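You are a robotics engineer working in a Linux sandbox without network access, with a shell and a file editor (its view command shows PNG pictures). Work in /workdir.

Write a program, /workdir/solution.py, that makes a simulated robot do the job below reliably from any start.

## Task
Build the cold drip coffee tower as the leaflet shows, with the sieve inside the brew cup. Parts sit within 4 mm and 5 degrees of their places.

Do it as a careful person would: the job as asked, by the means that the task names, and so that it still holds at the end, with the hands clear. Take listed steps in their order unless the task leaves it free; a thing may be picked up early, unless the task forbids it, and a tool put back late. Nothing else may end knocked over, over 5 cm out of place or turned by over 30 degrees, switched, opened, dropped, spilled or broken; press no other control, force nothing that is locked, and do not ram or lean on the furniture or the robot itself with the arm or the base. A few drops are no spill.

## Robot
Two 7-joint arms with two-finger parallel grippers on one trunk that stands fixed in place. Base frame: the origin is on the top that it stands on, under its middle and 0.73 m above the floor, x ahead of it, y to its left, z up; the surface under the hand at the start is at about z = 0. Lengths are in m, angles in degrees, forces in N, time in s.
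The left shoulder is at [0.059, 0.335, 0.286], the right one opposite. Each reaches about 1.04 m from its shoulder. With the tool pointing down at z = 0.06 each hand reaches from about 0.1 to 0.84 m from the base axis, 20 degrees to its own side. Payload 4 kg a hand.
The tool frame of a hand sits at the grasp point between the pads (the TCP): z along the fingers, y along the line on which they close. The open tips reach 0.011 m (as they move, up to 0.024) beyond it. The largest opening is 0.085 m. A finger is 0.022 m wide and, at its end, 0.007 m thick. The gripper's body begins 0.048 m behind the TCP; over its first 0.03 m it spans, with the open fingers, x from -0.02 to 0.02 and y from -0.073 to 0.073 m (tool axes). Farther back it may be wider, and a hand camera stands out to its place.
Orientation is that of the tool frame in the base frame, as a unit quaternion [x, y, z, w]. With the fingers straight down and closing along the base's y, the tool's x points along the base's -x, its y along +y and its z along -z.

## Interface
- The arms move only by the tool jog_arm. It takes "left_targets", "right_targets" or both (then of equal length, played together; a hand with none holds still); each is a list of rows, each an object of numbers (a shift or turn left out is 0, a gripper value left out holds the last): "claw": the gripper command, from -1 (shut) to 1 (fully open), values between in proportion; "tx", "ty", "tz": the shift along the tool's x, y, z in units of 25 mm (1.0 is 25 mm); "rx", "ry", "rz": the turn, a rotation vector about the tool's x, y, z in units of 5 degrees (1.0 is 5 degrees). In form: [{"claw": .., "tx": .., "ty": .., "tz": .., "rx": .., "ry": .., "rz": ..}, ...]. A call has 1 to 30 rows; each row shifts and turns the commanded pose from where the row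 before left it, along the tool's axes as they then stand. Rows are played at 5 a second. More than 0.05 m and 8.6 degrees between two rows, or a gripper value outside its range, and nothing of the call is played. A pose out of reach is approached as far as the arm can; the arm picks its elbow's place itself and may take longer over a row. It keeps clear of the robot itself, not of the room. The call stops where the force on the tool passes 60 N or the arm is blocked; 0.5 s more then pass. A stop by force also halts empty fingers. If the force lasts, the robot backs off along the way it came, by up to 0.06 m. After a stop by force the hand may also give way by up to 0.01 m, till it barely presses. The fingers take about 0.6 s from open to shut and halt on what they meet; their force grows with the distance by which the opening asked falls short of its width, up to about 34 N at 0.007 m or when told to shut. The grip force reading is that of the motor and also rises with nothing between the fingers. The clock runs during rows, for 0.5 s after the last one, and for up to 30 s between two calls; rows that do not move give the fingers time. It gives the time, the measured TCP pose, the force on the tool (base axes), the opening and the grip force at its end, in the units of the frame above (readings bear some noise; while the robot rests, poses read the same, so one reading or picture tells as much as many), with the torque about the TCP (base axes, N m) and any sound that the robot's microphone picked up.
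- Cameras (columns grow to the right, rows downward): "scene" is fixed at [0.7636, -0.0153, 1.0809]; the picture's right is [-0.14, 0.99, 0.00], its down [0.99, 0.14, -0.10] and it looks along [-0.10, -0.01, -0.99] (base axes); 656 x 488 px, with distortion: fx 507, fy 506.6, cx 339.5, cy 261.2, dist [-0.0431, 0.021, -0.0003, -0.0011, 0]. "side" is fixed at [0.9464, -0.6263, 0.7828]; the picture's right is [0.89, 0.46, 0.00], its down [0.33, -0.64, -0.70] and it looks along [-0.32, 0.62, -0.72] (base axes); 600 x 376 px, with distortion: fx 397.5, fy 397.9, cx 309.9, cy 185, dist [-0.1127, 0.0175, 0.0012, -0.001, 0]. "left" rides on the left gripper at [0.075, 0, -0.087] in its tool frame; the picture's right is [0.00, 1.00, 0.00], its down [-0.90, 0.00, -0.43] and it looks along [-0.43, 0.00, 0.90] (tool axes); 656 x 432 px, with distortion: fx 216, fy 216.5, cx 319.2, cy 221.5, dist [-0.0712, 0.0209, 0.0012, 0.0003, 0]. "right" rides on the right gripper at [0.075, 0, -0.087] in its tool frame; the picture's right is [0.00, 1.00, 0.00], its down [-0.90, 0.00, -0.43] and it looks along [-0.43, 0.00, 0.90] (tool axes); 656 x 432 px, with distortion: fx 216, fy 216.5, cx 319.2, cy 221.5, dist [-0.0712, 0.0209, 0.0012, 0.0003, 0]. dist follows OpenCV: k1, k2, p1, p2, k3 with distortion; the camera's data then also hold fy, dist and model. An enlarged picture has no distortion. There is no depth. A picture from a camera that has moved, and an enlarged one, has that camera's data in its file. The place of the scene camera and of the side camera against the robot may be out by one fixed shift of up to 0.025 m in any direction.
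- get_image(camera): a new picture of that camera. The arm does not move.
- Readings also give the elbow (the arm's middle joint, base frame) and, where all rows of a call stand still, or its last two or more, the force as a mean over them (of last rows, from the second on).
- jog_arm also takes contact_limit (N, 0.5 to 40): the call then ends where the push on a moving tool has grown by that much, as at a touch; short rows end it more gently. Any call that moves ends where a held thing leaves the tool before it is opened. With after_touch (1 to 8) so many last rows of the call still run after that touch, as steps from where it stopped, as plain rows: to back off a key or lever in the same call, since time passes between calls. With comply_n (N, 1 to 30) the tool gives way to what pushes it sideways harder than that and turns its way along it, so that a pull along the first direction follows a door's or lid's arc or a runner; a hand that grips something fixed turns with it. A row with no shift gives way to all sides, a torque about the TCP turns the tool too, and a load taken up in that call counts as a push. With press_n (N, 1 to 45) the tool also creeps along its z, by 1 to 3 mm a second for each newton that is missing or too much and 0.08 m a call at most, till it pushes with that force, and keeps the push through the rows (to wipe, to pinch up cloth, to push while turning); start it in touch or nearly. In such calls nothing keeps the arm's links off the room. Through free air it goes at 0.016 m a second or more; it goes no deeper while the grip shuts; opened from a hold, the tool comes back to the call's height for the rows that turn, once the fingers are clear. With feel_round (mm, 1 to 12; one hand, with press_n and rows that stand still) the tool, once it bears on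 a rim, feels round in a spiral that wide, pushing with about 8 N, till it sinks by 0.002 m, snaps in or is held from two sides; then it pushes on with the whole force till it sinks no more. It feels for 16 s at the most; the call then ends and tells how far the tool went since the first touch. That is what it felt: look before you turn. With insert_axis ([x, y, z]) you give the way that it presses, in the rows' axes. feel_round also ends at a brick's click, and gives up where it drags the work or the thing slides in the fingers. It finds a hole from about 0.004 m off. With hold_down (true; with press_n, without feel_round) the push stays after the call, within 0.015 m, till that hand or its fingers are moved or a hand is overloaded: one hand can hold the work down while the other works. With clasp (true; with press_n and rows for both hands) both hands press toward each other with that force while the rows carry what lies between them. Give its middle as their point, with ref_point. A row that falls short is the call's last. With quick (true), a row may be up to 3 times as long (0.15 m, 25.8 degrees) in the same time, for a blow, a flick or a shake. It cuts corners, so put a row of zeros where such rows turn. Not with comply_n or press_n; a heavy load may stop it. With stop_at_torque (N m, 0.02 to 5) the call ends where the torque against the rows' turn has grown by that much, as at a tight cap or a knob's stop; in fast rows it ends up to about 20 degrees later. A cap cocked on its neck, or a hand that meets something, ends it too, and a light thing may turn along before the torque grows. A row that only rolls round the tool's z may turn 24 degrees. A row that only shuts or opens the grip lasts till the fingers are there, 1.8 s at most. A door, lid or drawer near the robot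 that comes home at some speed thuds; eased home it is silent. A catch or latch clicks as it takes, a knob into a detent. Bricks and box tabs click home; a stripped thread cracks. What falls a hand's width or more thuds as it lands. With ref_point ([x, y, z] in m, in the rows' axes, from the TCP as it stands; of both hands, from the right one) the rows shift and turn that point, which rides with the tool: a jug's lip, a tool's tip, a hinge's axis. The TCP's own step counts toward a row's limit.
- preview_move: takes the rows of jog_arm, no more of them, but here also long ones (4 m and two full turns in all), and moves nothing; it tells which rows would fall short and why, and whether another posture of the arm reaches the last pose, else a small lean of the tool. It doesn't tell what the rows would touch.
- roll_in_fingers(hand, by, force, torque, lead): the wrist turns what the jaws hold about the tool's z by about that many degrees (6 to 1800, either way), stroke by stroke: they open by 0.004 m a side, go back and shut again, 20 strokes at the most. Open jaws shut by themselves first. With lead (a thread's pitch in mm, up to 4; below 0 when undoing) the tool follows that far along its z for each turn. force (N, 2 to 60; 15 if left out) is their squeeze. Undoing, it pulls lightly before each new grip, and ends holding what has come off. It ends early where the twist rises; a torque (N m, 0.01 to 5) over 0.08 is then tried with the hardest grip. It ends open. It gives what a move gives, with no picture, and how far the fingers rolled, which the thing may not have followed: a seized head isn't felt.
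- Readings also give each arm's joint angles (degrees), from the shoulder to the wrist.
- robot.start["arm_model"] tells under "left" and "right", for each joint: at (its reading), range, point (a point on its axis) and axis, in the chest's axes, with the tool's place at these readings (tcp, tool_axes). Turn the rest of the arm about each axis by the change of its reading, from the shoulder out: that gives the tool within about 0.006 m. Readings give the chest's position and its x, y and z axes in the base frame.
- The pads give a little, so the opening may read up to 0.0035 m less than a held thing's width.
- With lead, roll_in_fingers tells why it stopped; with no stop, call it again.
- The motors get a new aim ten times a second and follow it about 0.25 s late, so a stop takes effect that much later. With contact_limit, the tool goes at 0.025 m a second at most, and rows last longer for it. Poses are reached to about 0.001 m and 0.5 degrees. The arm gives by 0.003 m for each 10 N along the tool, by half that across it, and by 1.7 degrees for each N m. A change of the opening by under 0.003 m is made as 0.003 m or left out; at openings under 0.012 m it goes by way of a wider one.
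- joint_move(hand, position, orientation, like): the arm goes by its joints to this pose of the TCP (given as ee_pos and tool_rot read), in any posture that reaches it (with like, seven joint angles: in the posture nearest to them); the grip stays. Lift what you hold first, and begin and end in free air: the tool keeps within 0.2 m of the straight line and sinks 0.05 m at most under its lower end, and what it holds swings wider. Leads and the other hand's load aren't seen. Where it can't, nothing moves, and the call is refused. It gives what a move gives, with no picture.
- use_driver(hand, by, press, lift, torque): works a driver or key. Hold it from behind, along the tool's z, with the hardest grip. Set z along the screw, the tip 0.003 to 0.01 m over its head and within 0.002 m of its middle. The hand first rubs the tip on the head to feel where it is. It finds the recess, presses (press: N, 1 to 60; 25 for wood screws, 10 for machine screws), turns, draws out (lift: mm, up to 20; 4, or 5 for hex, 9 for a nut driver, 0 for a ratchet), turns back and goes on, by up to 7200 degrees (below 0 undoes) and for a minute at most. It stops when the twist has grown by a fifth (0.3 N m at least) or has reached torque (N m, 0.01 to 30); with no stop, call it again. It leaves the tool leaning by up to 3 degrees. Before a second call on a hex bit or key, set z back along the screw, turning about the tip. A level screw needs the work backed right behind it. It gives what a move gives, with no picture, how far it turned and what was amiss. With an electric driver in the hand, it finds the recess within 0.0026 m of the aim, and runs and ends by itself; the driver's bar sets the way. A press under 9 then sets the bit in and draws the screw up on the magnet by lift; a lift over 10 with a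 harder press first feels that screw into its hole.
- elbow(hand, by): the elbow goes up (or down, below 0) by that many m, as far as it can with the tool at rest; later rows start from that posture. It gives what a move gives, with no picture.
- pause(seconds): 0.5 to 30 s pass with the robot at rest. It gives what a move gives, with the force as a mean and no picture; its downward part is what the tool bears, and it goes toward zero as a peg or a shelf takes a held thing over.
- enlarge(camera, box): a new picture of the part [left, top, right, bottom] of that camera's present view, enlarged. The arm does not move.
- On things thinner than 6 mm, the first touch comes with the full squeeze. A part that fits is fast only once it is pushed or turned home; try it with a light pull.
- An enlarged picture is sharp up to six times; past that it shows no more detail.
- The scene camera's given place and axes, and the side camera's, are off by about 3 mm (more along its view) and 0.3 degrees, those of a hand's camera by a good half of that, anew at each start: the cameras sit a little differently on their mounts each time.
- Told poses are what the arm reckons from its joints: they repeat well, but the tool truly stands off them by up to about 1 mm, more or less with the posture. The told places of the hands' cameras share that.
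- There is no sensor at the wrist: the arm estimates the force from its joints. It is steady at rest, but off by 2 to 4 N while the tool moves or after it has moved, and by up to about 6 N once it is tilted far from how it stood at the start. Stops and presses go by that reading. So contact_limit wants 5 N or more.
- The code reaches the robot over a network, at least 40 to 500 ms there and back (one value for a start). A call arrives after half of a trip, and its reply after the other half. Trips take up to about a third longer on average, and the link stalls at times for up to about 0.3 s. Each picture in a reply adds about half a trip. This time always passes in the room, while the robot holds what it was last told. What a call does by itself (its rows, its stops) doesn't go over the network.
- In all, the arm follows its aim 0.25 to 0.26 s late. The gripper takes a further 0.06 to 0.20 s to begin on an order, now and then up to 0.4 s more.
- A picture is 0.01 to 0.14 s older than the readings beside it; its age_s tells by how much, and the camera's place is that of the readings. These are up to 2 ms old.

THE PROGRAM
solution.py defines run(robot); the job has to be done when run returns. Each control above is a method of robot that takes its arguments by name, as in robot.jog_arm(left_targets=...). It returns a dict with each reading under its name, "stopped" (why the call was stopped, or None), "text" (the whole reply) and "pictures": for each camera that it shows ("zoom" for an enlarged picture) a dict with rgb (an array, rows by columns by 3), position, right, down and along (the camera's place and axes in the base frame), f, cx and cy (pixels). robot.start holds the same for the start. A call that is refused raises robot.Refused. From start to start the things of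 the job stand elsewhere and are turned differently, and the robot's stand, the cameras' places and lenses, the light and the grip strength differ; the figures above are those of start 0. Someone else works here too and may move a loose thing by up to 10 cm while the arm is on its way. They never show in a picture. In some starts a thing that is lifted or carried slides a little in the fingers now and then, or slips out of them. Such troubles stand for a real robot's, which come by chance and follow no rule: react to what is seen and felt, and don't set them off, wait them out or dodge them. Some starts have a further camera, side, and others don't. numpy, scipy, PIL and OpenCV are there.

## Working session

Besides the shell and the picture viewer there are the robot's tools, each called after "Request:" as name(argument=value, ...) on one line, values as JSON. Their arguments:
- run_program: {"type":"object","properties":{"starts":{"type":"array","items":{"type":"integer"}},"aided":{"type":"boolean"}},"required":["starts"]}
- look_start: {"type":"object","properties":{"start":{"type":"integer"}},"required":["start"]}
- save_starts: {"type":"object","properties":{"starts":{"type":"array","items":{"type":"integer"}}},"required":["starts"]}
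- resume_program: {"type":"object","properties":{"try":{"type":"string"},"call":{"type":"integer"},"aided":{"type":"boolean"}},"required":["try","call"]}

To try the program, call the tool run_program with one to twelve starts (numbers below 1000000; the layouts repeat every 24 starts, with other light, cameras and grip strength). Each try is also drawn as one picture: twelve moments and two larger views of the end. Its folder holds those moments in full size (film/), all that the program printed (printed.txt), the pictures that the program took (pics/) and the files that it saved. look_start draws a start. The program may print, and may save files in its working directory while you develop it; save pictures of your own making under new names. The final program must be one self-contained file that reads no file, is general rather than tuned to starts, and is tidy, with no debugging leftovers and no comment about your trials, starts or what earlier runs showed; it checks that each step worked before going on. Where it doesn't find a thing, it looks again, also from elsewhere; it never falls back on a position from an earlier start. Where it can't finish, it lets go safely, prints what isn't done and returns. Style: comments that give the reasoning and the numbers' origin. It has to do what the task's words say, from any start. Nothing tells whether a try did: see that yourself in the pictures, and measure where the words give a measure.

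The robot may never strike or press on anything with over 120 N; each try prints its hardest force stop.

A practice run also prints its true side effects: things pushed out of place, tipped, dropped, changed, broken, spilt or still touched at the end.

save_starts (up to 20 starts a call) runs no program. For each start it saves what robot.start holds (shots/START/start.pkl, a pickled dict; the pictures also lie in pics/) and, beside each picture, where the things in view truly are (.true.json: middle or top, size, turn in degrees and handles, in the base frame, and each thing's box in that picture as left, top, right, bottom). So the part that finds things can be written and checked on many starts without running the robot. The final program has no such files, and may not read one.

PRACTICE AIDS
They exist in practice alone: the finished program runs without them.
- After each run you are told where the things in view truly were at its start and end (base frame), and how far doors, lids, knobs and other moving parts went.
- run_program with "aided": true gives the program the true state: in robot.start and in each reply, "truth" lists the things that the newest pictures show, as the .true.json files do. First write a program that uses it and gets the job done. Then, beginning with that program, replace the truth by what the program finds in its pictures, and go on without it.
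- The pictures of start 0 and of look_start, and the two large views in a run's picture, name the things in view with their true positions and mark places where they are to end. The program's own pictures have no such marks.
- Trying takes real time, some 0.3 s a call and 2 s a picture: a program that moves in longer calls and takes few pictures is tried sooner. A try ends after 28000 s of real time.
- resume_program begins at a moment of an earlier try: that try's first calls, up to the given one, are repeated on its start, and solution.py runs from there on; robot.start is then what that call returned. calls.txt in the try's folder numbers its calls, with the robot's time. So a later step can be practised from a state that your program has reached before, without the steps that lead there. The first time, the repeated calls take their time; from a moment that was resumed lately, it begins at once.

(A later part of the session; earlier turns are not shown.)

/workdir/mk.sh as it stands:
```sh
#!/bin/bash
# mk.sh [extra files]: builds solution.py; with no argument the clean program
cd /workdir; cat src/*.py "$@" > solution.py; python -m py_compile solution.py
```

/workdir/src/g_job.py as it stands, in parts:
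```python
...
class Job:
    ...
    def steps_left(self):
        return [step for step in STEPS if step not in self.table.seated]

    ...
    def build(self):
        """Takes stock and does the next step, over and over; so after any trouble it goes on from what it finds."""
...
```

Request:
run_program(starts=[303,304,305,306,307,308])

```text
start 303: the program ran to its end; ended at 1199 s after 715 calls; force stops 0; side effects: none; picture: runs/051_start303/film.png
truly, at the start (base frame, m): long post middle [0.695, -0.225, 0.085], turned 90.0 degrees; short post middle [0.695, 0.275, 0.058], turned 90.0 degrees; long post middle [0.695, -0.285, 0.085], turned 90.0 degrees; short post middle [0.695, 0.335, 0.058], turned 90.0 degrees; long post middle [0.695, -0.345, 0.085], turned 90.0 degrees; short post middle [0.695, 0.395, 0.058], turned 90.0 degrees; wooden ring middle [0.525, -0.295, 0.023], turned 90.0 degrees; wooden ring middle [0.525, 0.345, 0.023], turned 90.0 degrees; small carafe middle [0.462, -0.169, 0.049], turned -80.0 degrees; steel brew cup middle [0.59, -0.14, 0.038], turned 90.0 degrees; coffee sieve middle [0.73, -0.079, 0.03], turned -59.0 degrees; white drip dish middle [0.589, 0.174, 0.019], turned 50.0 degrees; blue water reservoir middle [0.48, 0.19, 0.061], turned 90.0 degrees; reservoir lid middle [0.729, 0.203, 0.018], turned 118.0 degrees; brass valve rod middle [0.704, 0.076, 0.057], turned 90.0 degrees; coffee tower leaflet middle [0.269, -0.137, 0.133], turned 93.0 degrees
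truly, at the end (base frame, m): long post middle [0.58, 0.077, 0.09], turned 82.0 degrees; short post middle [0.58, -0.027, 0.202], turned 29.0 degrees; long post middle [0.49, 0.025, 0.09], turned 120.0 degrees; short post middle [0.49, 0.025, 0.202], turned 60.0 degrees; long post middle [0.58, -0.027, 0.09], turned 149.0 degrees; short post middle [0.58, 0.077, 0.202], turned 31.0 degrees; wooden ring middle [0.55, 0.025, 0.242], turned -30.0 degrees; wooden ring middle [0.55, 0.025, 0.148], turned -30.0 degrees; small carafe middle [0.55, 0.025, 0.069], turned -66.0 degrees; steel brew cup middle [0.55, 0.025, 0.15], turned 105.0 degrees; coffee sieve middle [0.549, 0.025, 0.146], turned -155.0 degrees; white drip dish middle [0.55, 0.025, 0.184], turned -92.0 degrees; blue water reservoir middle [0.549, 0.025, 0.269], turned 30.0 degrees; reservoir lid middle [0.549, 0.024, 0.324], turned 93.0 degrees; brass valve rod middle [0.549, 0.024, 0.302], turned 120.0 degrees
The tower is built.

start 304: the program ran to its end; ended at 1870 s after 1016 calls; force stops 0; side effects: none; picture: runs/051_start304/film.png
truly, at the start (base frame, m): long post middle [0.695, -0.275, 0.085], turned 90.0 degrees; short post middle [0.695, 0.225, 0.058], turned 90.0 degrees; long post middle [0.695, -0.335, 0.085], turned 90.0 degrees; short post middle [0.695, 0.285, 0.058], turned 90.0 degrees; long post middle [0.695, -0.395, 0.085], turned 90.0 degrees; short post middle [0.695, 0.345, 0.058], turned 90.0 degrees; wooden ring middle [0.525, -0.345, 0.023], turned 90.0 degrees; wooden ring middle [0.525, 0.295, 0.023], turned 90.0 degrees; small carafe middle [0.46, -0.207, 0.049], turned -172.0 degrees; steel brew cup middle [0.59, -0.19, 0.038],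 turned 90.0 degrees; coffee sieve middle [0.728, -0.052, 0.03], turned -92.0 degrees; white drip dish middle [0.567, 0.154, 0.019], turned 3.0 degrees; blue water reservoir middle [0.48, 0.14, 0.061], turned 90.0 degrees; reservoir lid middle [0.713, 0.119, 0.018], turned 150.0 degrees; brass valve rod middle [0.704, 0.026, 0.057], turned 90.0 degrees; tower base middle [0.55, -0.025, 0.021], turned 90.0 degrees
truly, at the end (base frame, m): long post middle [0.49, -0.025, 0.09], turned 112.0 degrees; short post middle [0.58, -0.077, 0.202], turned 30.0 degrees; long post middle [0.58, -0.077, 0.09], turned 83.0 degrees; short post middle [0.58, 0.027, 0.202], turned 37.0 degrees; long post middle [0.58, 0.027, 0.09], turned 128.0 degrees; short post middle [0.49, -0.025, 0.202], turned 52.0 degrees; wooden ring middle [0.55, -0.025, 0.148], turned 90.0 degrees; wooden ring middle [0.55, -0.025, 0.242], turned 90.0 degrees; small carafe middle [0.551, -0.026, 0.069], turned -164.0 degrees; steel brew cup middle [0.55, -0.025, 0.15], turned 138.0 degrees; coffee sieve middle [0.55, -0.026, 0.146], turned -90.0 degrees; white drip dish middle [0.55, -0.024, 0.184], turned -19.0 degrees; blue water reservoir middle [0.55, -0.025, 0.269], turned 14.0 degrees; reservoir lid middle [0.549, -0.025, 0.324], turned 163.0 degrees; brass valve rod middle [0.55, -0.025, 0.302], turned 112.0 degrees; coffee tower leaflet middle [0.283, -0.223, 0.133], turned 84.0 degrees
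Trouble: the cup had to be pushed into the open.
Trouble: the cup had to be pushed into the open.
Trouble: the cup had to be pushed into the open.
Trouble: the cup had to be pushed into the open.
Trouble: the cup had to be pushed into the open.
Trouble: the cup had to be pushed into the open.
Trouble: the cup had to be pushed into the open.
Trouble: the cup had to be pushed into the open.
Trouble: the cup had to be pushed into the open.
Trouble: the cup had to be pushed into the open.
Trouble: the cup had to be pushed into the open.
Trouble: the cup had to be pushed into the open.
The tower is built.

start 305: the program ran to its end; ended at 1204 s after 715 calls; force stops 0; side effects: none; picture: runs/051_start305/film.png
truly, at the start (base frame, m): long post middle [0.695, -0.275, 0.085], turned 90.0 degrees; short post middle [0.695, 0.225, 0.058], turned 90.0 degrees; long post middle [0.695, -0.335, 0.085], turned 90.0 degrees; short post middle [0.695, 0.285, 0.058], turned 90.0 degrees; long post middle [0.695, -0.395, 0.085], turned 90.0 degrees; short post middle [0.695, 0.345, 0.058], turned 90.0 degrees; wooden ring middle [0.525, -0.345, 0.023], turned 90.0 degrees; wooden ring middle [0.525, 0.295, 0.023], turned 90.0 degrees; small carafe middle [0.466, -0.169, 0.049], turned -135.0 degrees; steel brew cup middle [0.581, -0.162, 0.038], turned 140.0 degrees; coffee sieve middle [0.69, -0.216, 0.03], turned 107.0 degrees; white drip dish middle [0.633, 0.116, 0.019], turned -24.0 degrees; blue water reservoir middle [0.48, 0.14, 0.061], turned 90.0 degrees; reservoir lid middle [0.726, 0.087, 0.018], turned 162.0 degrees; brass valve rod middle [0.704, 0.026, 0.057], turned 90.0 degrees; coffee tower leaflet middle [0.258, -0.224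, 0.133], turned 93.0 degrees
truly, at the end (base frame, m): long post middle [0.49, -0.025, 0.09], turned 113.0 degrees; short post middle [0.489, -0.024, 0.202], turned 60.0 degrees; long post middle [0.58, -0.078, 0.09], turned 142.0 degrees; short post middle [0.58, -0.077, 0.202], turned 106.0 degrees; long post middle [0.58, 0.027, 0.09], turned 128.0 degrees; short post middle [0.58, 0.027, 0.202], turned 52.0 degrees; wooden ring middle [0.55, -0.025, 0.148], turned 90.0 degrees; wooden ring middle [0.55, -0.025, 0.242], turned -151.0 degrees; small carafe middle [0.549, -0.024, 0.069], turned -121.0 degrees; steel brew cup middle [0.549, -0.025, 0.15], turned 125.0 degrees; coffee sieve middle [0.549, -0.024, 0.146], turned 123.0 degrees; white drip dish middle [0.549, -0.025, 0.184], turned -38.0 degrees; blue water reservoir middle [0.55, -0.025, 0.269], turned 22.0 degrees; reservoir lid middle [0.55, -0.025, 0.324], turned -170.0 degrees; brass valve rod middle [0.55, -0.025, 0.302], turned 120.0 degrees; coffee tower leaflet middle [0.258, -0.224, 0.133], turned 93.0 degrees
The tower is built.

start 306: the program ran to its end; ended at 2326 s after 1064 calls; force stops 0; side effects: none; picture: runs/051_start306/film.png
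truly, at the start (base frame, m): long post middle [0.695, -0.275, 0.085], turned 90.0 degrees; short post middle [0.695, 0.225, 0.058], turned 90.0 degrees; long post middle [0.695, -0.335, 0.085], turned 90.0 degrees; short post middle [0.695, 0.285, 0.058], turned 90.0 degrees; long post middle [0.695, -0.395, 0.085], turned 90.0 degrees; short post middle [0.695, 0.345, 0.058], turned 90.0 degrees; wooden ring middle [0.525, -0.345, 0.023], turned 90.0 degrees; wooden ring middle [0.525, 0.295, 0.023], turned 90.0 degrees; small carafe middle [0.514, -0.173, 0.049], turned 140.0 degrees; steel brew cup middle [0.624, -0.21, 0.038], turned -79.0 degrees; coffee sieve middle [0.733, -0.169, 0.03], turned 116.0 degrees; white drip dish middle [0.578, 0.114, 0.019], turned -87.0 degrees; blue water reservoir middle [0.48, 0.14, 0.061], turned 90.0 degrees; reservoir lid middle [0.735, -0.032, 0.018], turned -80.0 degrees; brass valve rod middle [0.704, 0.026, 0.057], turned 90.0 degrees; coffee tower leaflet middle [0.275, -0.211, 0.133], turned 88.0 degrees
truly, at the end (base frame, m): long post middle [0.58, 0.027, 0.09], turned 110.0 degrees; short post middle [0.695, 0.225, 0.058], turned 90.0 degrees; long post middle [0.58, -0.077, 0.09], turned 150.0 degrees; short post middle [0.695, 0.285, 0.058], turned 90.0 degrees; long post middle [0.49, -0.025, 0.09], turned 123.0 degrees; short post middle [0.695, 0.345, 0.058], turned 90.0 degrees; wooden ring middle [0.55, -0.024, 0.148], turned 90.0 degrees; wooden ring middle [0.525, 0.295, 0.023], turned 90.0 degrees; small carafe middle [0.55, -0.025, 0.069], turned 155.0 degrees; steel brew cup middle [0.55, -0.024, 0.15], turned -68.0 degrees; coffee sieve middle [0.608, -0.064, 0.174], turned 134.0 degrees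; white drip dish middle [0.578, 0.114, 0.019], turned -87.0 degrees; blue water reservoir middle [0.48, 0.14, 0.061], turned 90.0 degrees; reservoir lid middle [0.735, -0.032, 0.018], turned -80.0 degrees; brass valve rod middle [0.704, 0.026, 0.057], turned 90.0 degrees; coffee tower leaflet middle [0.275, -0.211, 0.133], turned 88.0 degrees
Trouble: the cup slipped out of the fingers.
Trouble: the sieve slipped out of the fingers.
Trouble: the sieve is not where it was seen.
Trouble: the sieve is not where it was seen.
Trouble: the sieve is not where it was seen.
Trouble: no sieve is found.
Trouble: the sieve is not where it was seen.
Trouble: no sieve is found.
Trouble: no sieve is found.
Trouble: no sieve is found.
Trouble: no sieve is found.
Trouble: no sieve is found.
Trouble: no sieve is found.
Not in place: sieve, dish, short post, short post, short post, ring, reservoir, lid, rod.

start 307: the program ran to its end; ended at 1123 s after 706 calls; force stops 0; side effects: none; picture: runs/051_start307/film.png
truly, at the start (base frame, m): long post middle [0.695, -0.275, 0.085], turned 90.0 degrees; short post middle [0.695, 0.225, 0.058], turned 90.0 degrees; long post middle [0.695, -0.335, 0.085], turned 90.0 degrees; short post middle [0.695, 0.285, 0.058], turned 90.0 degrees; long post middle [0.695, -0.395, 0.085], turned 90.0 degrees; short post middle [0.695, 0.345, 0.058], turned 90.0 degrees; wooden ring middle [0.525, -0.345, 0.023], turned 90.0 degrees; wooden ring middle [0.525, 0.295, 0.023], turned 90.0 degrees; small carafe middle [0.502, -0.206, 0.049], turned -79.0 degrees; steel brew cup middle [0.59, -0.19, 0.038], turned 90.0 degrees; coffee sieve middle [0.676, -0.075, 0.03], turned 65.0 degrees; white drip dish middle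 [0.562, 0.17, 0.019], turned -175.0 degrees; blue water reservoir middle [0.48, 0.14, 0.061], turned 90.0 degrees; reservoir lid middle [0.665, 0.16, 0.018], turned -167.0 degrees; brass valve rod middle [0.704, 0.026, 0.057], turned 90.0 degrees; coffee tower leaflet middle [0.275, -0.228, 0.133], turned 89.0 degrees
truly, at the end (base frame, m): long post middle [0.49, -0.025, 0.09], turned 112.0 degrees; short post middle [0.579, 0.027, 0.202], turned 30.0 degrees; long post middle [0.58, -0.077, 0.09], turned 150.0 degrees; short post middle [0.49, -0.026, 0.202], turned 61.0 degrees; long post middle [0.58, 0.027, 0.09], turned 127.0 degrees; short post middle [0.58, -0.077, 0.202], turned 90.0 degrees; wooden ring middle [0.55, -0.025, 0.148], turned -150.0 degrees; wooden ring middle [0.55, -0.026, 0.242], turned -150.0 degrees; small carafe middle [0.549, -0.025, 0.069], turned -57.0 degrees; steel brew cup middle [0.549, -0.025, 0.15], turned 112.0 degrees; coffee sieve middle [0.549, -0.024, 0.146], turned 83.0 degrees; white drip dish middle [0.549, -0.024, 0.184], turned 170.0 degrees; blue water reservoir middle [0.549, -0.025, 0.269], turned 16.0 degrees; reservoir lid middle [0.549, -0.025, 0.324], turned -152.0 degrees; brass valve rod middle [0.549, -0.025, 0.302], turned 113.0 degrees; coffee tower leaflet middle [0.275, -0.228, 0.133], turned 89.0 degrees
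The tower is built.

start 308: the program ran to its end; ended at 1788 s after 858 calls; force stops 0; side effects: none; picture: runs/051_start308/film.png
truly, at the start (base frame, m): long post middle [0.695, -0.175, 0.085], turned 90.0 degrees; short post middle [0.695, 0.325, 0.058], turned 90.0 degrees; long post middle [0.695, -0.235, 0.085], turned 90.0 degrees; short post middle [0.695, 0.385, 0.058], turned 90.0 degrees; long post middle [0.695, -0.295, 0.085], turned 90.0 degrees; short post middle [0.695, 0.445, 0.058], turned 90.0 degrees; wooden ring middle [0.525, -0.245, 0.023], turned 90.0 degrees; wooden ring middle [0.525, 0.395, 0.023], turned 90.0 degrees; small carafe middle [0.48, -0.09, 0.049], turned 90.0 degrees; steel brew cup middle [0.568, -0.094, 0.038], turned 64.0 degrees; coffee sieve middle [0.661, -0.115, 0.03], turned -85.0 degrees; white drip dish middle [0.573, 0.223, 0.019], turned -45.0 degrees; blue water reservoir middle [0.48, 0.24, 0.061], turned 90.0 degrees; reservoir lid middle [0.695, 0.225, 0.018], turned 90.0 degrees; brass valve rod middle [0.704, 0.126, 0.057], turned 90.0 degrees; coffee tower leaflet middle [0.294, -0.061, 0.133], turned 89.0 degrees
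truly, at the end (base frame, m): long post middle [0.58, 0.023, 0.09], turned 82.0 degrees; short post middle [0.695, 0.325, 0.058], turned 90.0 degrees; long post middle [0.58, 0.127, 0.09], turned 159.0 degrees; short post middle [0.695, 0.385, 0.058], turned 90.0 degrees; long post middle [0.49, 0.075, 0.09], turned 119.0 degrees; short post middle [0.695, 0.445, 0.058], turned 90.0 degrees; wooden ring middle [0.525, -0.245, 0.023], turned 90.0 degrees; wooden ring middle [0.55, 0.076, 0.148], turned -30.0 degrees; small carafe middle [0.55, 0.075, 0.069], turned 105.0 degrees; steel brew cup middle [0.55, 0.076, 0.15], turned 88.0 degrees; coffee sieve middle [0.549, 0.076, 0.146], turned -69.0 degrees; white drip dish middle [0.573, 0.223, 0.019], turned -45.0 degrees; blue water reservoir middle [0.48, 0.24, 0.061], turned 90.0 degrees; reservoir lid middle [0.695, 0.225, 0.018], turned 90.0 degrees; brass valve rod middle [0.704, 0.126, 0.057], turned 90.0 degrees
Trouble: the cup slipped out of the fingers.
Trouble: the sieve slipped out of the fingers.
Trouble: the sieve is not where it was seen.
Trouble: the sieve is not where it was seen.
Trouble: the sieve is not where it was seen.
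Trouble: the sieve is not where it was seen.
Trouble: the sieve is not where it was seen.
Trouble: the sieve is not where it was seen.
Trouble: no sieve is found.
Trouble: no sieve is found.
Trouble: no sieve is found.
Trouble: no sieve is found.
Trouble: no sieve is found.
Trouble: no sieve is found.
Not in place: sieve, dish, short post, short post, short post, ring, reservoir, lid, rod.
```

```bash
cd /workdir; diff old/final_b.py solution.py | grep -v "^---" | cut -c1-140 | head -60; for r in 051_start304 051_start306 051_start308 050_start297 050_start288; do echo $r; ls runs/$r/film; done
```

```text
33,34c33,34
< class Wrecked(Trouble):
<     """The tower has come apart, and more handling would only knock down what is left."""
> class Hopeless(Trouble):
>     """To go on would do no good, or would only knock down what is left of the tower."""
298a299,303
>     @property
>     def silhouette(self):
>         """Points 3 mm apart along its edges, as they lie for an eye high over it."""
>         return self.pose.at(self.shape.edges(self.pose.local(self.middle + UP), 3 * MM)[0])
> 
909c914,916
<             self.held_width = self.opening
>             # It has sunk by a pad's length or so, and must not be taken to hang higher than it does.
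>             self.load.pose = self.load.pose.shifted(-UP * 25 * MM)
>             self.in_hand, self.held_width = self.pose.inverse() * self.load.pose, self.opening
1199a1207,1208
> FINGER = 10 * MM  # about the radius of the shut fingertips, which measure 15 by 22 mm
> STRIDE = 4 * MM  # of a push
1259a1269,1293
> def pushed(thing, obstacles, starts, ways):
>     """For each start of a fingertip: the thing's twists on the mat, stride by stride, as the tip goes 0.13 m along its way.
> 
>     Points of the plane are complex numbers here, and the fingertip and the obstacles are discs. The thing gives way to
>     them by the least move that it can. Where it jams, its twist is NaN.
>     """
>     outline, starts, ways = (points @ (1, 1j, 0) for points in (thing.silhouette - thing.middle, starts - thing.middle, ways))
>     radii = np.array([FINGER] + [obstacle.shape.radius for obstacle in obstacles])
>     discs = np.tile([0j] + [(obstacle.middle - thing.middle) @ (1, 1j, 0) for obstacle in obstacles], (len(starts), 1))
>     each, shift, spin, twists = np.arange(len(starts)), 0 * starts, np.zeros(len(starts)), []
>     for travel in np.arange(STRIDE, 0.135, STRIDE):
>         discs[:, 0] = starts + ways * travel
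>         for _ in range(8):  # the deepest overlap is undone, over and over
>             levers = np.outer(np.exp(1j * spin), outline)
>             offs = (levers + shift[:, None])[..., None] - discs[:, None]
>             point, disc = np.divmod((radii - np.abs(offs)).reshape(len(each), -1).argmax(1), len(radii))
>             off = offs[each, point, disc]
>             depth, normal = np.maximum(radii[disc] - np.abs(off), 0), off / np.abs(off)
>             lever = np.imag(levers[each, point].conj() * normal)
>             force = depth / (1 + lever ** 2 / outline.var())
>             shift, spin = shift + force * normal, spin + force * lever / outline.var()
>         twists.append(np.c_[shift.real, shift.imag, np.zeros((len(each), 3)), np.where(depth < MM, spin, np.nan)])
>     return np.swapaxes(twists, 0, 1)
> 
> 
1325a1360,1384
>     def pushes(self, thing):
>         """Pushes on the thing from all round: the cost of where each leaves it, and the fingertip's start and shift."""
>         table, outline, lines = self.table, thing.silhouette, []
>         for heading, aside in itertools.product(frame_on(UP, thing.pose.axis) @ spins(16).R, np.arange(-6, 7) * 12 * MM):
>             along, across, _ = Pose(thing.middle, heading).local(outline).T
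>             met = along[np.abs(across - aside) < FINGER / 2]
>             if len(met):
>                 lines.append((thing.middle + heading @ (met.min() - FINGER - 6 * MM, aside, 0), heading[:, 0]))
>         # The base and the fixtures turn it aside, unless it lies over them. It must keep off what could be pushed along.
>         fixed = [other for other in (table.tower[0], *table.fixtures)
>                  if -4 * MM < norm((outline - other.middle)[:, :2]).min() - other.shape.radius < 0.13]
>         least = min(table.clearance(thing.skin, [thing, *fixed]), MM)
>         for (start, way), track in zip(lines, pushed(thing, fixed, *np.swapaxes(lines, 0, 1))):
>             for strides in range(6, len(track) + 1, 3):
051_start304
00_0s.png
01_55s.png
02_122s.png
03_193s.png
04_302s.png
05_420s.png
06_654s.png
07_858s.png
08_1058s.png
09_1305s.png
10_1530s.png
11_1870s.png
051_start306
00_0s.png
01_62s.png
02_122s.png
03_210s.png
04_331s.png
05_522s.png
06_767s.png
07_956s.png
08_1208s.png
09_1579s.png
10_1947s.png
11_2326s.png
051_start308
00_0s.png
01_57s.png
02_104s.png
03_173s.png
04_272s.png
05_427s.png
06_587s.png
07_827s.png
08_1032s.png
09_1279s.png
10_1499s.png
11_1788s.png
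050_start297
00_0s.png
01_46s.png
02_102s.png
03_147s.png
04_238s.png
05_333s.png
06_508s.png
07_698s.png
08_862s.png
09_1011s.png
10_1249s.png
11_1388s.png
050_start288
00_0s.png
01_44s.png
02_95s.png
03_155s.png
04_217s.png
05_304s.png
06_423s.png
07_580s.png
08_758s.png
09_935s.png
10_1093s.png
11_1230s.png
```

View /workdir/runs/051_start304/film.png

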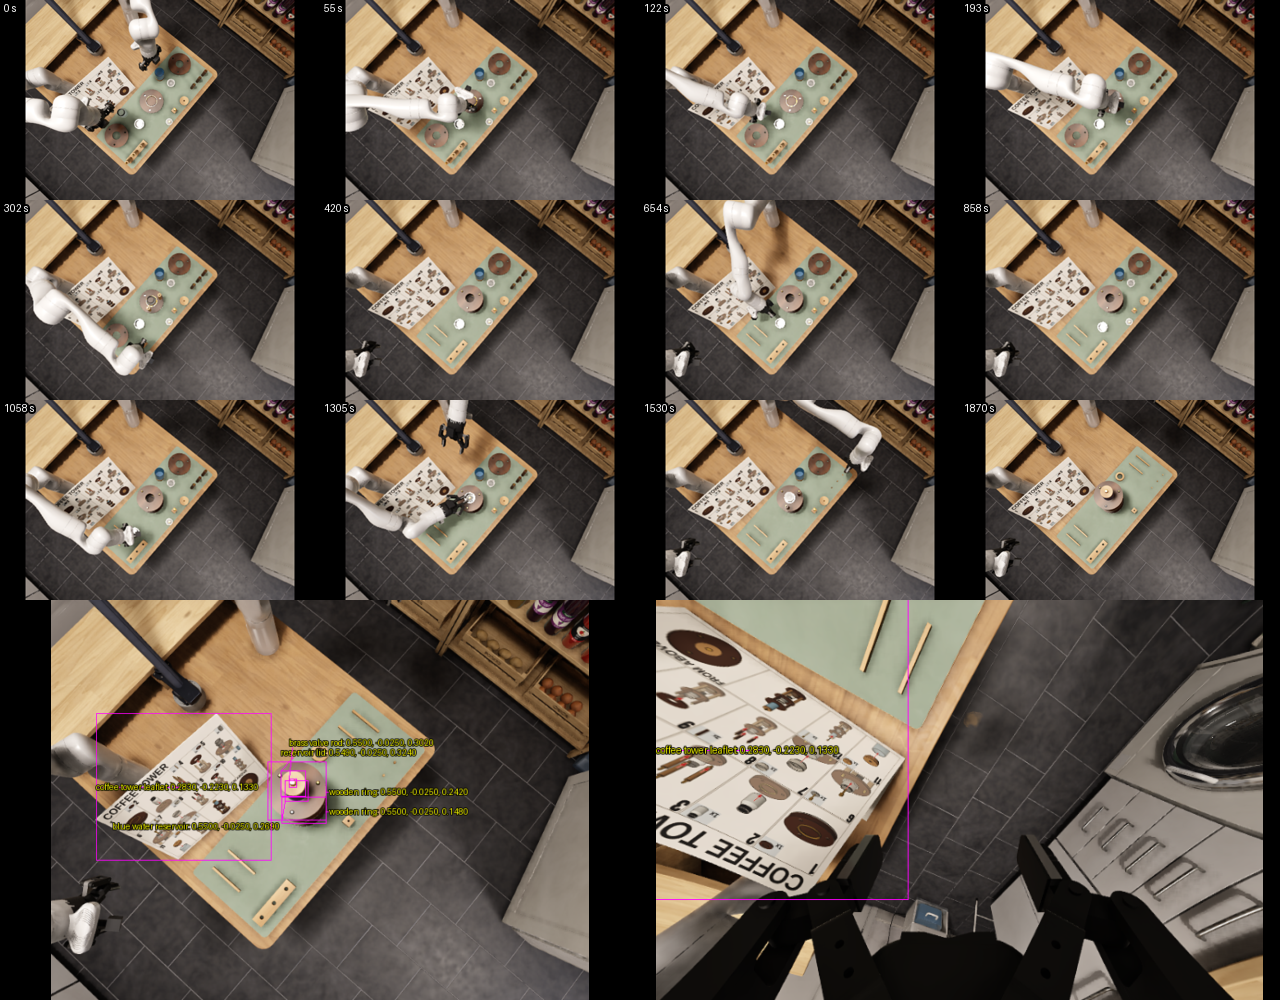

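View /workdir/runs/051_start306/film.png

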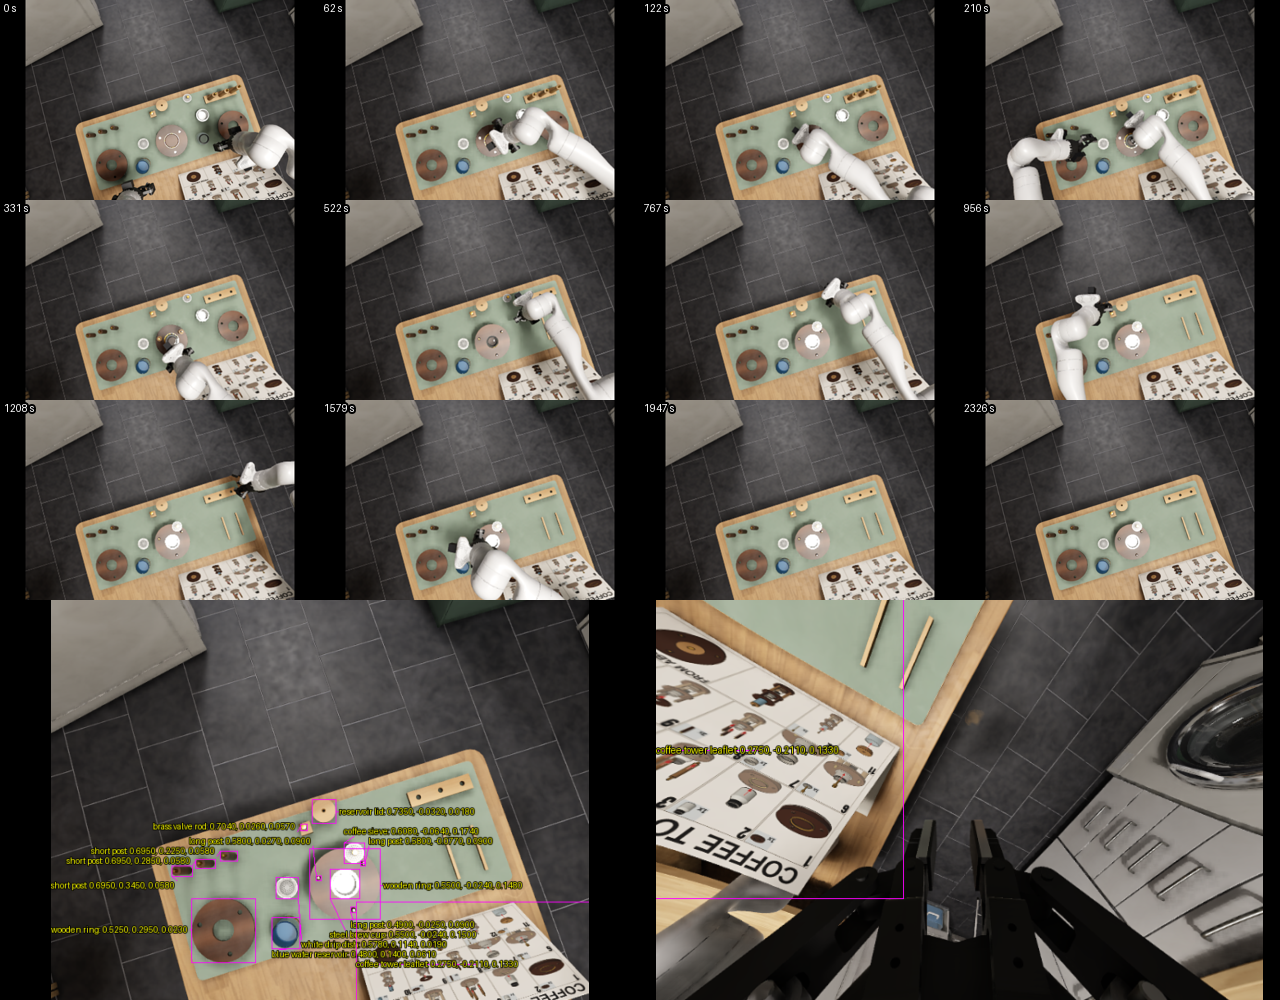

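```bash
cd /workdir; cat mont.py; awk '$2>385 && $2<560' runs/051_start304/calls.txt | awk '{printf "%s:%s:%s ", $1,$2,substr($4,1,3)} END{print ""}'; ls runs/051_start304/pics | grep png | sed -n 95,150p | tr '\n' ' '
```

```text
import sys,glob
from PIL import Image,ImageDraw
out,cols=sys.argv[1],int(sys.argv[2]); fs=sys.argv[3:]
ims=[Image.open(f).convert('RGB') for f in fs]
w=max(i.width for i in ims);h=max(i.height for i in ims)
W=Image.new('RGB',(w*cols,h*((len(ims)+cols-1)//cols)))
for k,(i,f) in enumerate(zip(ims,fs)):
    W.paste(i,(w*(k%cols),h*(k//cols))); ImageDraw.Draw(W).text((w*(k%cols)+3,h*(k//cols)+3),f.split('/')[-1],fill=(255,255,0))
if W.width>2000: W=W.resize((2000,int(W.height*2000/W.width)),Image.LANCZOS)
W.save(out)
235:385.7:jog 236:389.5:jog 237:392.9:jog 238:393.7:jog 239:393.9:enl 240:394.0:enl 241:397.2:jog 242:397.3:enl 243:397.5:enl 244:399.4:jog 245:400.4:jog 246:401.4:jog 247:404.8:jog 248:404.9:enl 249:405.1:enl 250:407.2:jog 251:409.6:jog 252:411.9:jog 253:412.0:enl 254:412.1:enl 255:416.4:jog 256:420.0:jog 257:420.1:enl 258:420.2:enl 259:420.4:enl 260:420.6:enl 261:420.7:enl 262:425.4:jog 263:425.5:enl 264:427.4:jog 265:427.5:enl 266:439.0:jog 267:440.4:jog 268:445.1:jog 269:446.0:elb 270:447.8:jog 271:450.1:jog 272:451.1:jog 273:452.1:jog 274:454.8:jog 275:459.8:jog 276:463.2:jog 277:464.1:elb 278:466.2:jog 279:467.1:elb 280:471.9:jog 281:472.0:enl 282:472.2:enl 283:472.4:enl 284:472.5:enl 285:472.7:enl 286:491.2:jog 287:491.4:enl 288:493.3:jog 289:493.4:enl 290:496.7:jog 291:496.9:enl 292:498.7:jog 293:498.9:enl 294:502.9:jog 295:503.0:enl 296:504.9:jog 297:505.0:enl 298:515.4:jog 299:518.8:jog 300:521.0:jog 301:522.0:jog 302:523.0:jog 303:525.9:jog 304:530.9:jog 305:534.1:jog 306:537.5:jog 307:537.6:enl 308:537.8:enl 309:538.0:enl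 310:538.1:enl 311:538.3:enl 312:555.3:jog 313:555.4:enl 314:557.3:jog 315:557.4:enl 
161_zoom.png 175_zoom.png 176_zoom.png 180_zoom.png 181_zoom.png 187_zoom.png 188_zoom.png 192_zoom.png 193_zoom.png 197_zoom.png 198_zoom.png 199_zoom.png 200_zoom.png 201_zoom.png 204_zoom.png 206_zoom.png 207_zoom.png 212_zoom.png 226_zoom.png 227_zoom.png 229_zoom.png 230_zoom.png 236_zoom.png 237_zoom.png 241_zoom.png 242_zoom.png 246_zoom.png 247_zoom.png 248_zoom.png 249_zoom.png 250_zoom.png 253_zoom.png 255_zoom.png 256_zoom.png 261_zoom.png 273_zoom.png 274_zoom.png 277_zoom.png 278_zoom.png 283_zoom.png 284_zoom.png 288_zoom.png 289_zoom.png 293_zoom.png 294_zoom.png 295_zoom.png 296_zoom.png 297_zoom.png 299_zoom.png 301_zoom.png 319_zoom.png 320_zoom.png 321_zoom.png 322_zoom.png 323_zoom.png 325_zoom.png 
```

```bash
cd /workdir; cat dev/few.py; cat devlib.py | head -70; cat > dev/until6.py <<'EOF'
_old_next = Job.next_step
class _Enough(Exception): pass
def _next(self):
    if self.steps_left()[0] > 6 or self.failures > 1: raise _Enough()
    return _old_next(self)
Job.next_step = _next
def dev(job, robot):
    try: job.build()
    except _Enough: pass
EOF
./mk.sh dev/hook.py dev/until6.py
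```

```text
def dev(job, robot):
    n = len(job.table.tower); old = job.steps_left
    job.steps_left = lambda: old() if len(job.table.tower) < n + 2 else 1 / 0
    try: job.build()
    except ZeroDivisionError: pass
_snap = lambda tag: None
import pickle,glob,json,sys,time,os
for f in sorted(glob.glob('/workdir/src/*.py')): exec(compile(open(f).read(),f,'exec'))
from PIL import Image,ImageDraw
np.set_printoptions(precision=4,suppress=True,linewidth=200)
def overlay(view,things,others=(),up=1,gamma=0.7,label='',sp=5):
    im=cv2.resize((view.rgb**gamma*255).astype(np.uint8),None,fx=up,fy=up,interpolation=cv2.INTER_CUBIC)
    if things:
        pts,tg=view.marks(things,others,sp); px=view.project(pts)
        m,_,w=view.misses(pts,tg,things[0].middle,2.5)
        for p,cc in zip(px,w):
            cv2.circle(im,tuple(np.round(((p+0.5)*up-0.5)*16).astype(int)),int(12*up**0.5),(0,0,255) if cc>0.4 else (255,0,0),-1,cv2.LINE_AA,4)
    cv2.putText(im,label,(3,14),0,0.5,(255,255,0),1)
    return im
def sheet(ims,cols,out='pics/m.png',maxw=2000):
    w=max(i.shape[1] for i in ims);h=max(i.shape[0] for i in ims)
    W=np.zeros((h*((len(ims)+cols-1)//cols),w*cols,3),np.uint8)
    for k,i in enumerate(ims): W[h*(k//cols):h*(k//cols)+i.shape[0],w*(k%cols):w*(k%cols)+i.shape[1]]=i
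    W=Image.fromarray(W)
    if W.width>maxw: W=W.resize((maxw,int(W.height*maxw/W.width)),Image.LANCZOS)
    W.save(out)
def fitcircle(views,thing,r,z,freez=True,reach=6,others=()):
    pose=thing.pose
    for rc in(reach,4,3,2,2):
        A=[];B=[]
        for v in views:
            w=around(90); P=pose.at(UP*z+r*w)
            # visibility is judged at the model's nearest corner
            c=thing.shape.outline[np.argmin(norm(thing.shape.outline-(r,z)))]
            ok=v.shows(pose.at(UP*c[1]+c[0]*w),[thing,*others])&v.frames(P)
            P=P[ok];w=w[ok]@pose.R.T
            if not len(P): continue
            m,S,W=v.misses(P,np.cross(pose.axis,w),pose.p,rc); g=S[:,:3]; W=np.sqrt(W)
            A.append(np.c_[(g*w).sum(1),g@pose.axis]*W[:,None]);B.append(m*W)
        if not A: return None
        A=np.concatenate(A);B=np.concatenate(B)
        if not freez: A[:,1]=0
        x=np.linalg.solve(A.T@A+np.eye(2)*1e5,A.T@B); r+=x[0];z+=x[1]
    return round(float(r*1000),2),round(float(z*1000),2),round(float(np.std(B-A@x)),2),len(B)

SHAPES={s.name:s for s in (BASE,CARAFE,LONG_POST,RING,CUP,SIEVE,DISH,SHORT_POST,RESERVOIR,LID,ROD,STAND,PEG,RACK,BLOCK,BARS)}
TRUE={'long post':LONG_POST,'short post':SHORT_POST,'wooden ring':RING,'small carafe':CARAFE,'steel brew cup':CUP,'coffee sieve':SIEVE,'white drip dish':DISH,'blue water reservoir':RESERVOIR,'reservoir lid':LID,'brass valve rod':ROD}
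class FakeRobot:
    def __init__(s,start): s.start=start
def shot(n,cam='scene',up=1):
    st=pickle.load(open(f'/workdir/shots/{n}/start.pkl','rb')); p=dict(st['pictures'][cam]); c=Camera(FakeRobot(st),cam)
    K=np.array([[p['f'],0,p['cx']],[0,p.get('fy',p['f']),p['cy']],[0,0,1]]); h,w=p['rgb'].shape[:2]
    N=np.array([[p['f']*up,0,(p['cx']+.5)*up-.5],[0,p['f']*up,(p['cy']+.5)*up-.5],[0,0,1]])
    m=cv2.initUndistortRectifyMap(K,np.array(p.get('dist',[0]*5),float),None,N,(int(w*up),int(h*up)),cv2.CV_32FC1)
    p.update(rgb=cv2.remap(np.asarray(p['rgb']),*m,cv2.INTER_CUBIC),f=N[0,0],cx=N[0,2],cy=N[1,2])
    truth=json.load(open(f'/workdir/shots/{n}/pics/000_{cam}.true.json'))['things']
    return View(p,c),truth,st
def true_things(truth):
    out=[]
    for t in truth:
        s=TRUE.get(t['name'])
        if s and t['tilt']<3: out.append(Thing(s,Pose((*t['centre'][:2],t['foot_top_z'][0]),turn(UP*np.pi))))
    return out
class Cam: pass
def th(t): return Thing(SHAPES[t[0]],Pose(t[1],t[2]))
def vw(d,cams=None):
    c=(cams or {}).get(d['name']) or Cam(); c.name=d['name']; c.error=d['error']; c.offset=d['offset']; c.mat=d['mat']
    hands=[]
    for p,R,lo,hi in d['hands']:
        h=Hand(Pose(p,R),0.05); h.low,h.high=lo,hi; hands.append(h)
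    p=dict(d['pic']); p['rgb']=cv2.imdecode(p['rgb'],cv2.IMREAD_UNCHANGED)
    v=View(p,c,hands); v.shift=d['shift']; return v
def load(path):
    d=pickle.load(open(glob.glob(path+'*')[0],'rb'))
    if 'views' in d: d['views']=[vw(v) for v in d['views']]
    for k in ('thing','found'):
```

Request:
run_program(starts=[304], aided=true)

```text
start 304: the program ran to its end; ended at 536 s after 301 calls; force stops 0; side effects: none; picture: runs/052_start304/film.png
truly, at the start (base frame, m): long post middle [0.695, -0.275, 0.085], turned 90.0 degrees; short post middle [0.695, 0.225, 0.058], turned 90.0 degrees; long post middle [0.695, -0.335, 0.085], turned 90.0 degrees; short post middle [0.695, 0.285, 0.058], turned 90.0 degrees; long post middle [0.695, -0.395, 0.085], turned 90.0 degrees; short post middle [0.695, 0.345, 0.058], turned 90.0 degrees; wooden ring middle [0.525, -0.345, 0.023], turned 90.0 degrees; wooden ring middle [0.525, 0.295, 0.023], turned 90.0 degrees; small carafe middle [0.46, -0.207, 0.049], turned -172.0 degrees; steel brew cup middle [0.59, -0.19, 0.038], turned 90.0 degrees; coffee sieve middle [0.728, -0.052, 0.03], turned -92.0 degrees; white drip dish middle [0.567, 0.154, 0.019], turned 3.0 degrees; blue water reservoir middle [0.48, 0.14, 0.061], turned 90.0 degrees; reservoir lid middle [0.713, 0.119, 0.018], turned 150.0 degrees; brass valve rod middle [0.704, 0.026, 0.057], turned 90.0 degrees; tower base middle [0.55, -0.025, 0.021], turned 90.0 degrees
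truly, at the end (base frame, m): long post middle [0.49, -0.026, 0.09], turned 113.0 degrees; short post middle [0.695, 0.225, 0.058], turned 90.0 degrees; long post middle [0.58, -0.078, 0.09], turned 84.0 degrees; short post middle [0.695, 0.285, 0.058], turned 90.0 degrees; long post middle [0.58, 0.027, 0.09], turned 128.0 degrees; short post middle [0.695, 0.345, 0.058], turned 90.0 degrees; wooden ring middle [0.549, -0.025, 0.148], turned 90.0 degrees; wooden ring middle [0.525, 0.295, 0.023], turned 90.0 degrees; small carafe middle [0.549, -0.025, 0.069], turned -165.0 degrees; steel brew cup middle [0.585, -0.195, 0.038], turned 98.0 degrees; coffee sieve middle [0.728, -0.052, 0.03], turned -92.0 degrees; white drip dish middle [0.567, 0.154, 0.019], turned 3.0 degrees; blue water reservoir middle [0.48, 0.14, 0.061], turned 90.0 degrees; reservoir lid middle [0.713, 0.119, 0.018], turned 150.0 degrees; brass valve rod middle [0.704, 0.026, 0.057], turned 90.0 degrees; green counter mat middle [0.585, -0.025, 0.019], turned 90.0 degrees
Trouble: the cup had to be pushed into the open.
Trouble: the cup had to be pushed into the open.
```

```bash
cd /workdir; cp old/final_b.py solution.py; r=$(ls -t runs | head -1); echo $r; grep -n "PLACED" runs/$r/log.txt | cut -c1-160; tail -32 runs/$r/log.txt | cut -c1-220
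```

```text
052_start304
47: 150.6 PLACED carafe [549.4 -24.9  28. ] tilt 0.0 off [-0.56  0.24] cpu 5 real 169
67: 213.6 PLACED long post [580.1 -77.4  14. ] tilt 0.0 off [ 30.28 -52.25] cpu 5 real 240
87: 272.9 PLACED long post [579.5  26.6  14. ] tilt 0.0 off [29.91 52.37] cpu 4 real 310
108: 339.1 PLACED long post [489.7 -25.8  14. ] tilt 0.0 off [-60.15  -0.52] cpu 5 real 383
129: 404.5 PLACED ring [549.6 -24.6 144. ] tilt 0.0 off [-0.1   0.14] cpu 6 real 464
 488.7 CHOOSE None 0.6s
 488.7 CHOOSE ('left', 'cup [ 641.2 -211.3   33.3] tilt 79.0', 'tilt 45', array([-8.05,  0.  , 59.55]), 'slack', 0.008, 'cost 4.02') 0.3s
 488.7 CHOOSE None 0.6s
 488.7 CHOOSE ('right', 'cup [ 632.6 -232.1   33.3] tilt 79.0', 'tilt 75', array([-5.53,  0.  , 53.98]), 'slack', 0.008, 'cost 5.75') 0.6s
 488.7 CHOOSE None 0.6s
 488.7 CHOOSE ('right', 'cup [ 632.6 -210.5   33.3] tilt 79.0', 'tilt 30', array([ 2.86,  0.  , 60.45]), 'slack', 0.008, 'cost 2.68') 0.1s
 488.7 CHOOSE None 0.6s
 488.7 CHOOSE ('right', 'cup [ 611.7 -240.8   33.3] tilt 79.0', 'tilt 75', array([-5.53,  0.  , 53.98]), 'slack', 0.008, 'cost 5.75') 0.6s
 488.7 CHOOSE None 0.6s
 488.7 CHOOSE ('right', 'cup [ 611.7 -181.9   33.3] tilt 79.0', 'tilt 30', array([ 2.86,  0.  , 60.45]), 'slack', 0.008, 'cost 2.68') 0.1s
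 488.7 CHOOSE None 0.6s
 488.7 ASIDE False cup [ 633.7 -208.2   70.4] tilt 172.9 -> cup [ 633.7 -208.2   70.4] tilt 172.9 [] 5.3s
 488.7 SHOVE cup [ 633.7 -208.2   70.4] tilt 172.9 [-0.07 -0.1  -0.99] ('right', array([ 679.31, -212.62,   14.75]), array([-50.95,  31.69,   0.  ]), array([ 0.  ,  0.42, -0.91])) 0.8s
 498.6   grip right 0.0 -> 0.0 23.8
 503.6     ELBOW right 13 -> 3 tool moved 0.3 mm 0.00 deg dt 1.4 
 508.4   feel right left 1.3 F [ 0.4 -0.5 -0.7] j [  0  60   4  65 -33  61 -11] 
 512.0   feel right left 1.2 F [ 0.8  0.2 -0.9] j [  2  54   2  79 -35  52 -10] 
 512.0       TRUTH steel brew cup [ 586. -194.   38.] tilt 0
 515.2 TROUBLE the cup had to be pushed into the open
 515.2 SNAP s0291_survey.pkl
 518.7   confirm - [('ring', 0.86), ('reservoir', 0.66), ('dish', 0.63), ('lid', 0.79), ('sieve', 0.59), ('short post', 0.86), ('short post', 0.8), ('short post', 0.76), ('rod', 0.4)]  []
 518.7 FIND d041 cup 10.6s scene changes 7658
 518.7       cup [ 583.3 -195.3   71.3] tilt 180.0 0.62 credit [1.]
 518.7       cup [ 592.  -192.8   68. ] tilt 180.0 0.48 credit [1.]
 518.7       cup [ 589.3 -198.    68.6] tilt 180.0 0.44 credit [1.]
 518.7       cup [ 614.5 -180.6   62.3] tilt 122.1 0.44 credit [1.]
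 518.7       cup [ 582.9 -178.2   59.2] tilt 118.1 0.40 credit [1.]
 536.3   locate d042 cup [ 587.6 -192.    76.2] tilt 173.0 moved [0.01 0.01 0.07] 0.0deg agr [0.65 0.71] shifts [0. 0. 0.] [0. 0. 0.] 0.2s
 536.3   locate d043 cup [ 604.9 -172.9   33.3] tilt 79.0 moved [-0.12  0.12  0.  ] 0.3deg agr [0.28 0.32] shifts [0. 0. 0.] [0. 0. 0.] 0.2s
 536.3   inspected cup [ 587.6 -192.    76.2] tilt 173.0 0.68
 536.3   VERIFY True cup [ 587.6 -192.    76.2] tilt 173.0
 536.3 END real 628 rss 443 MB
```

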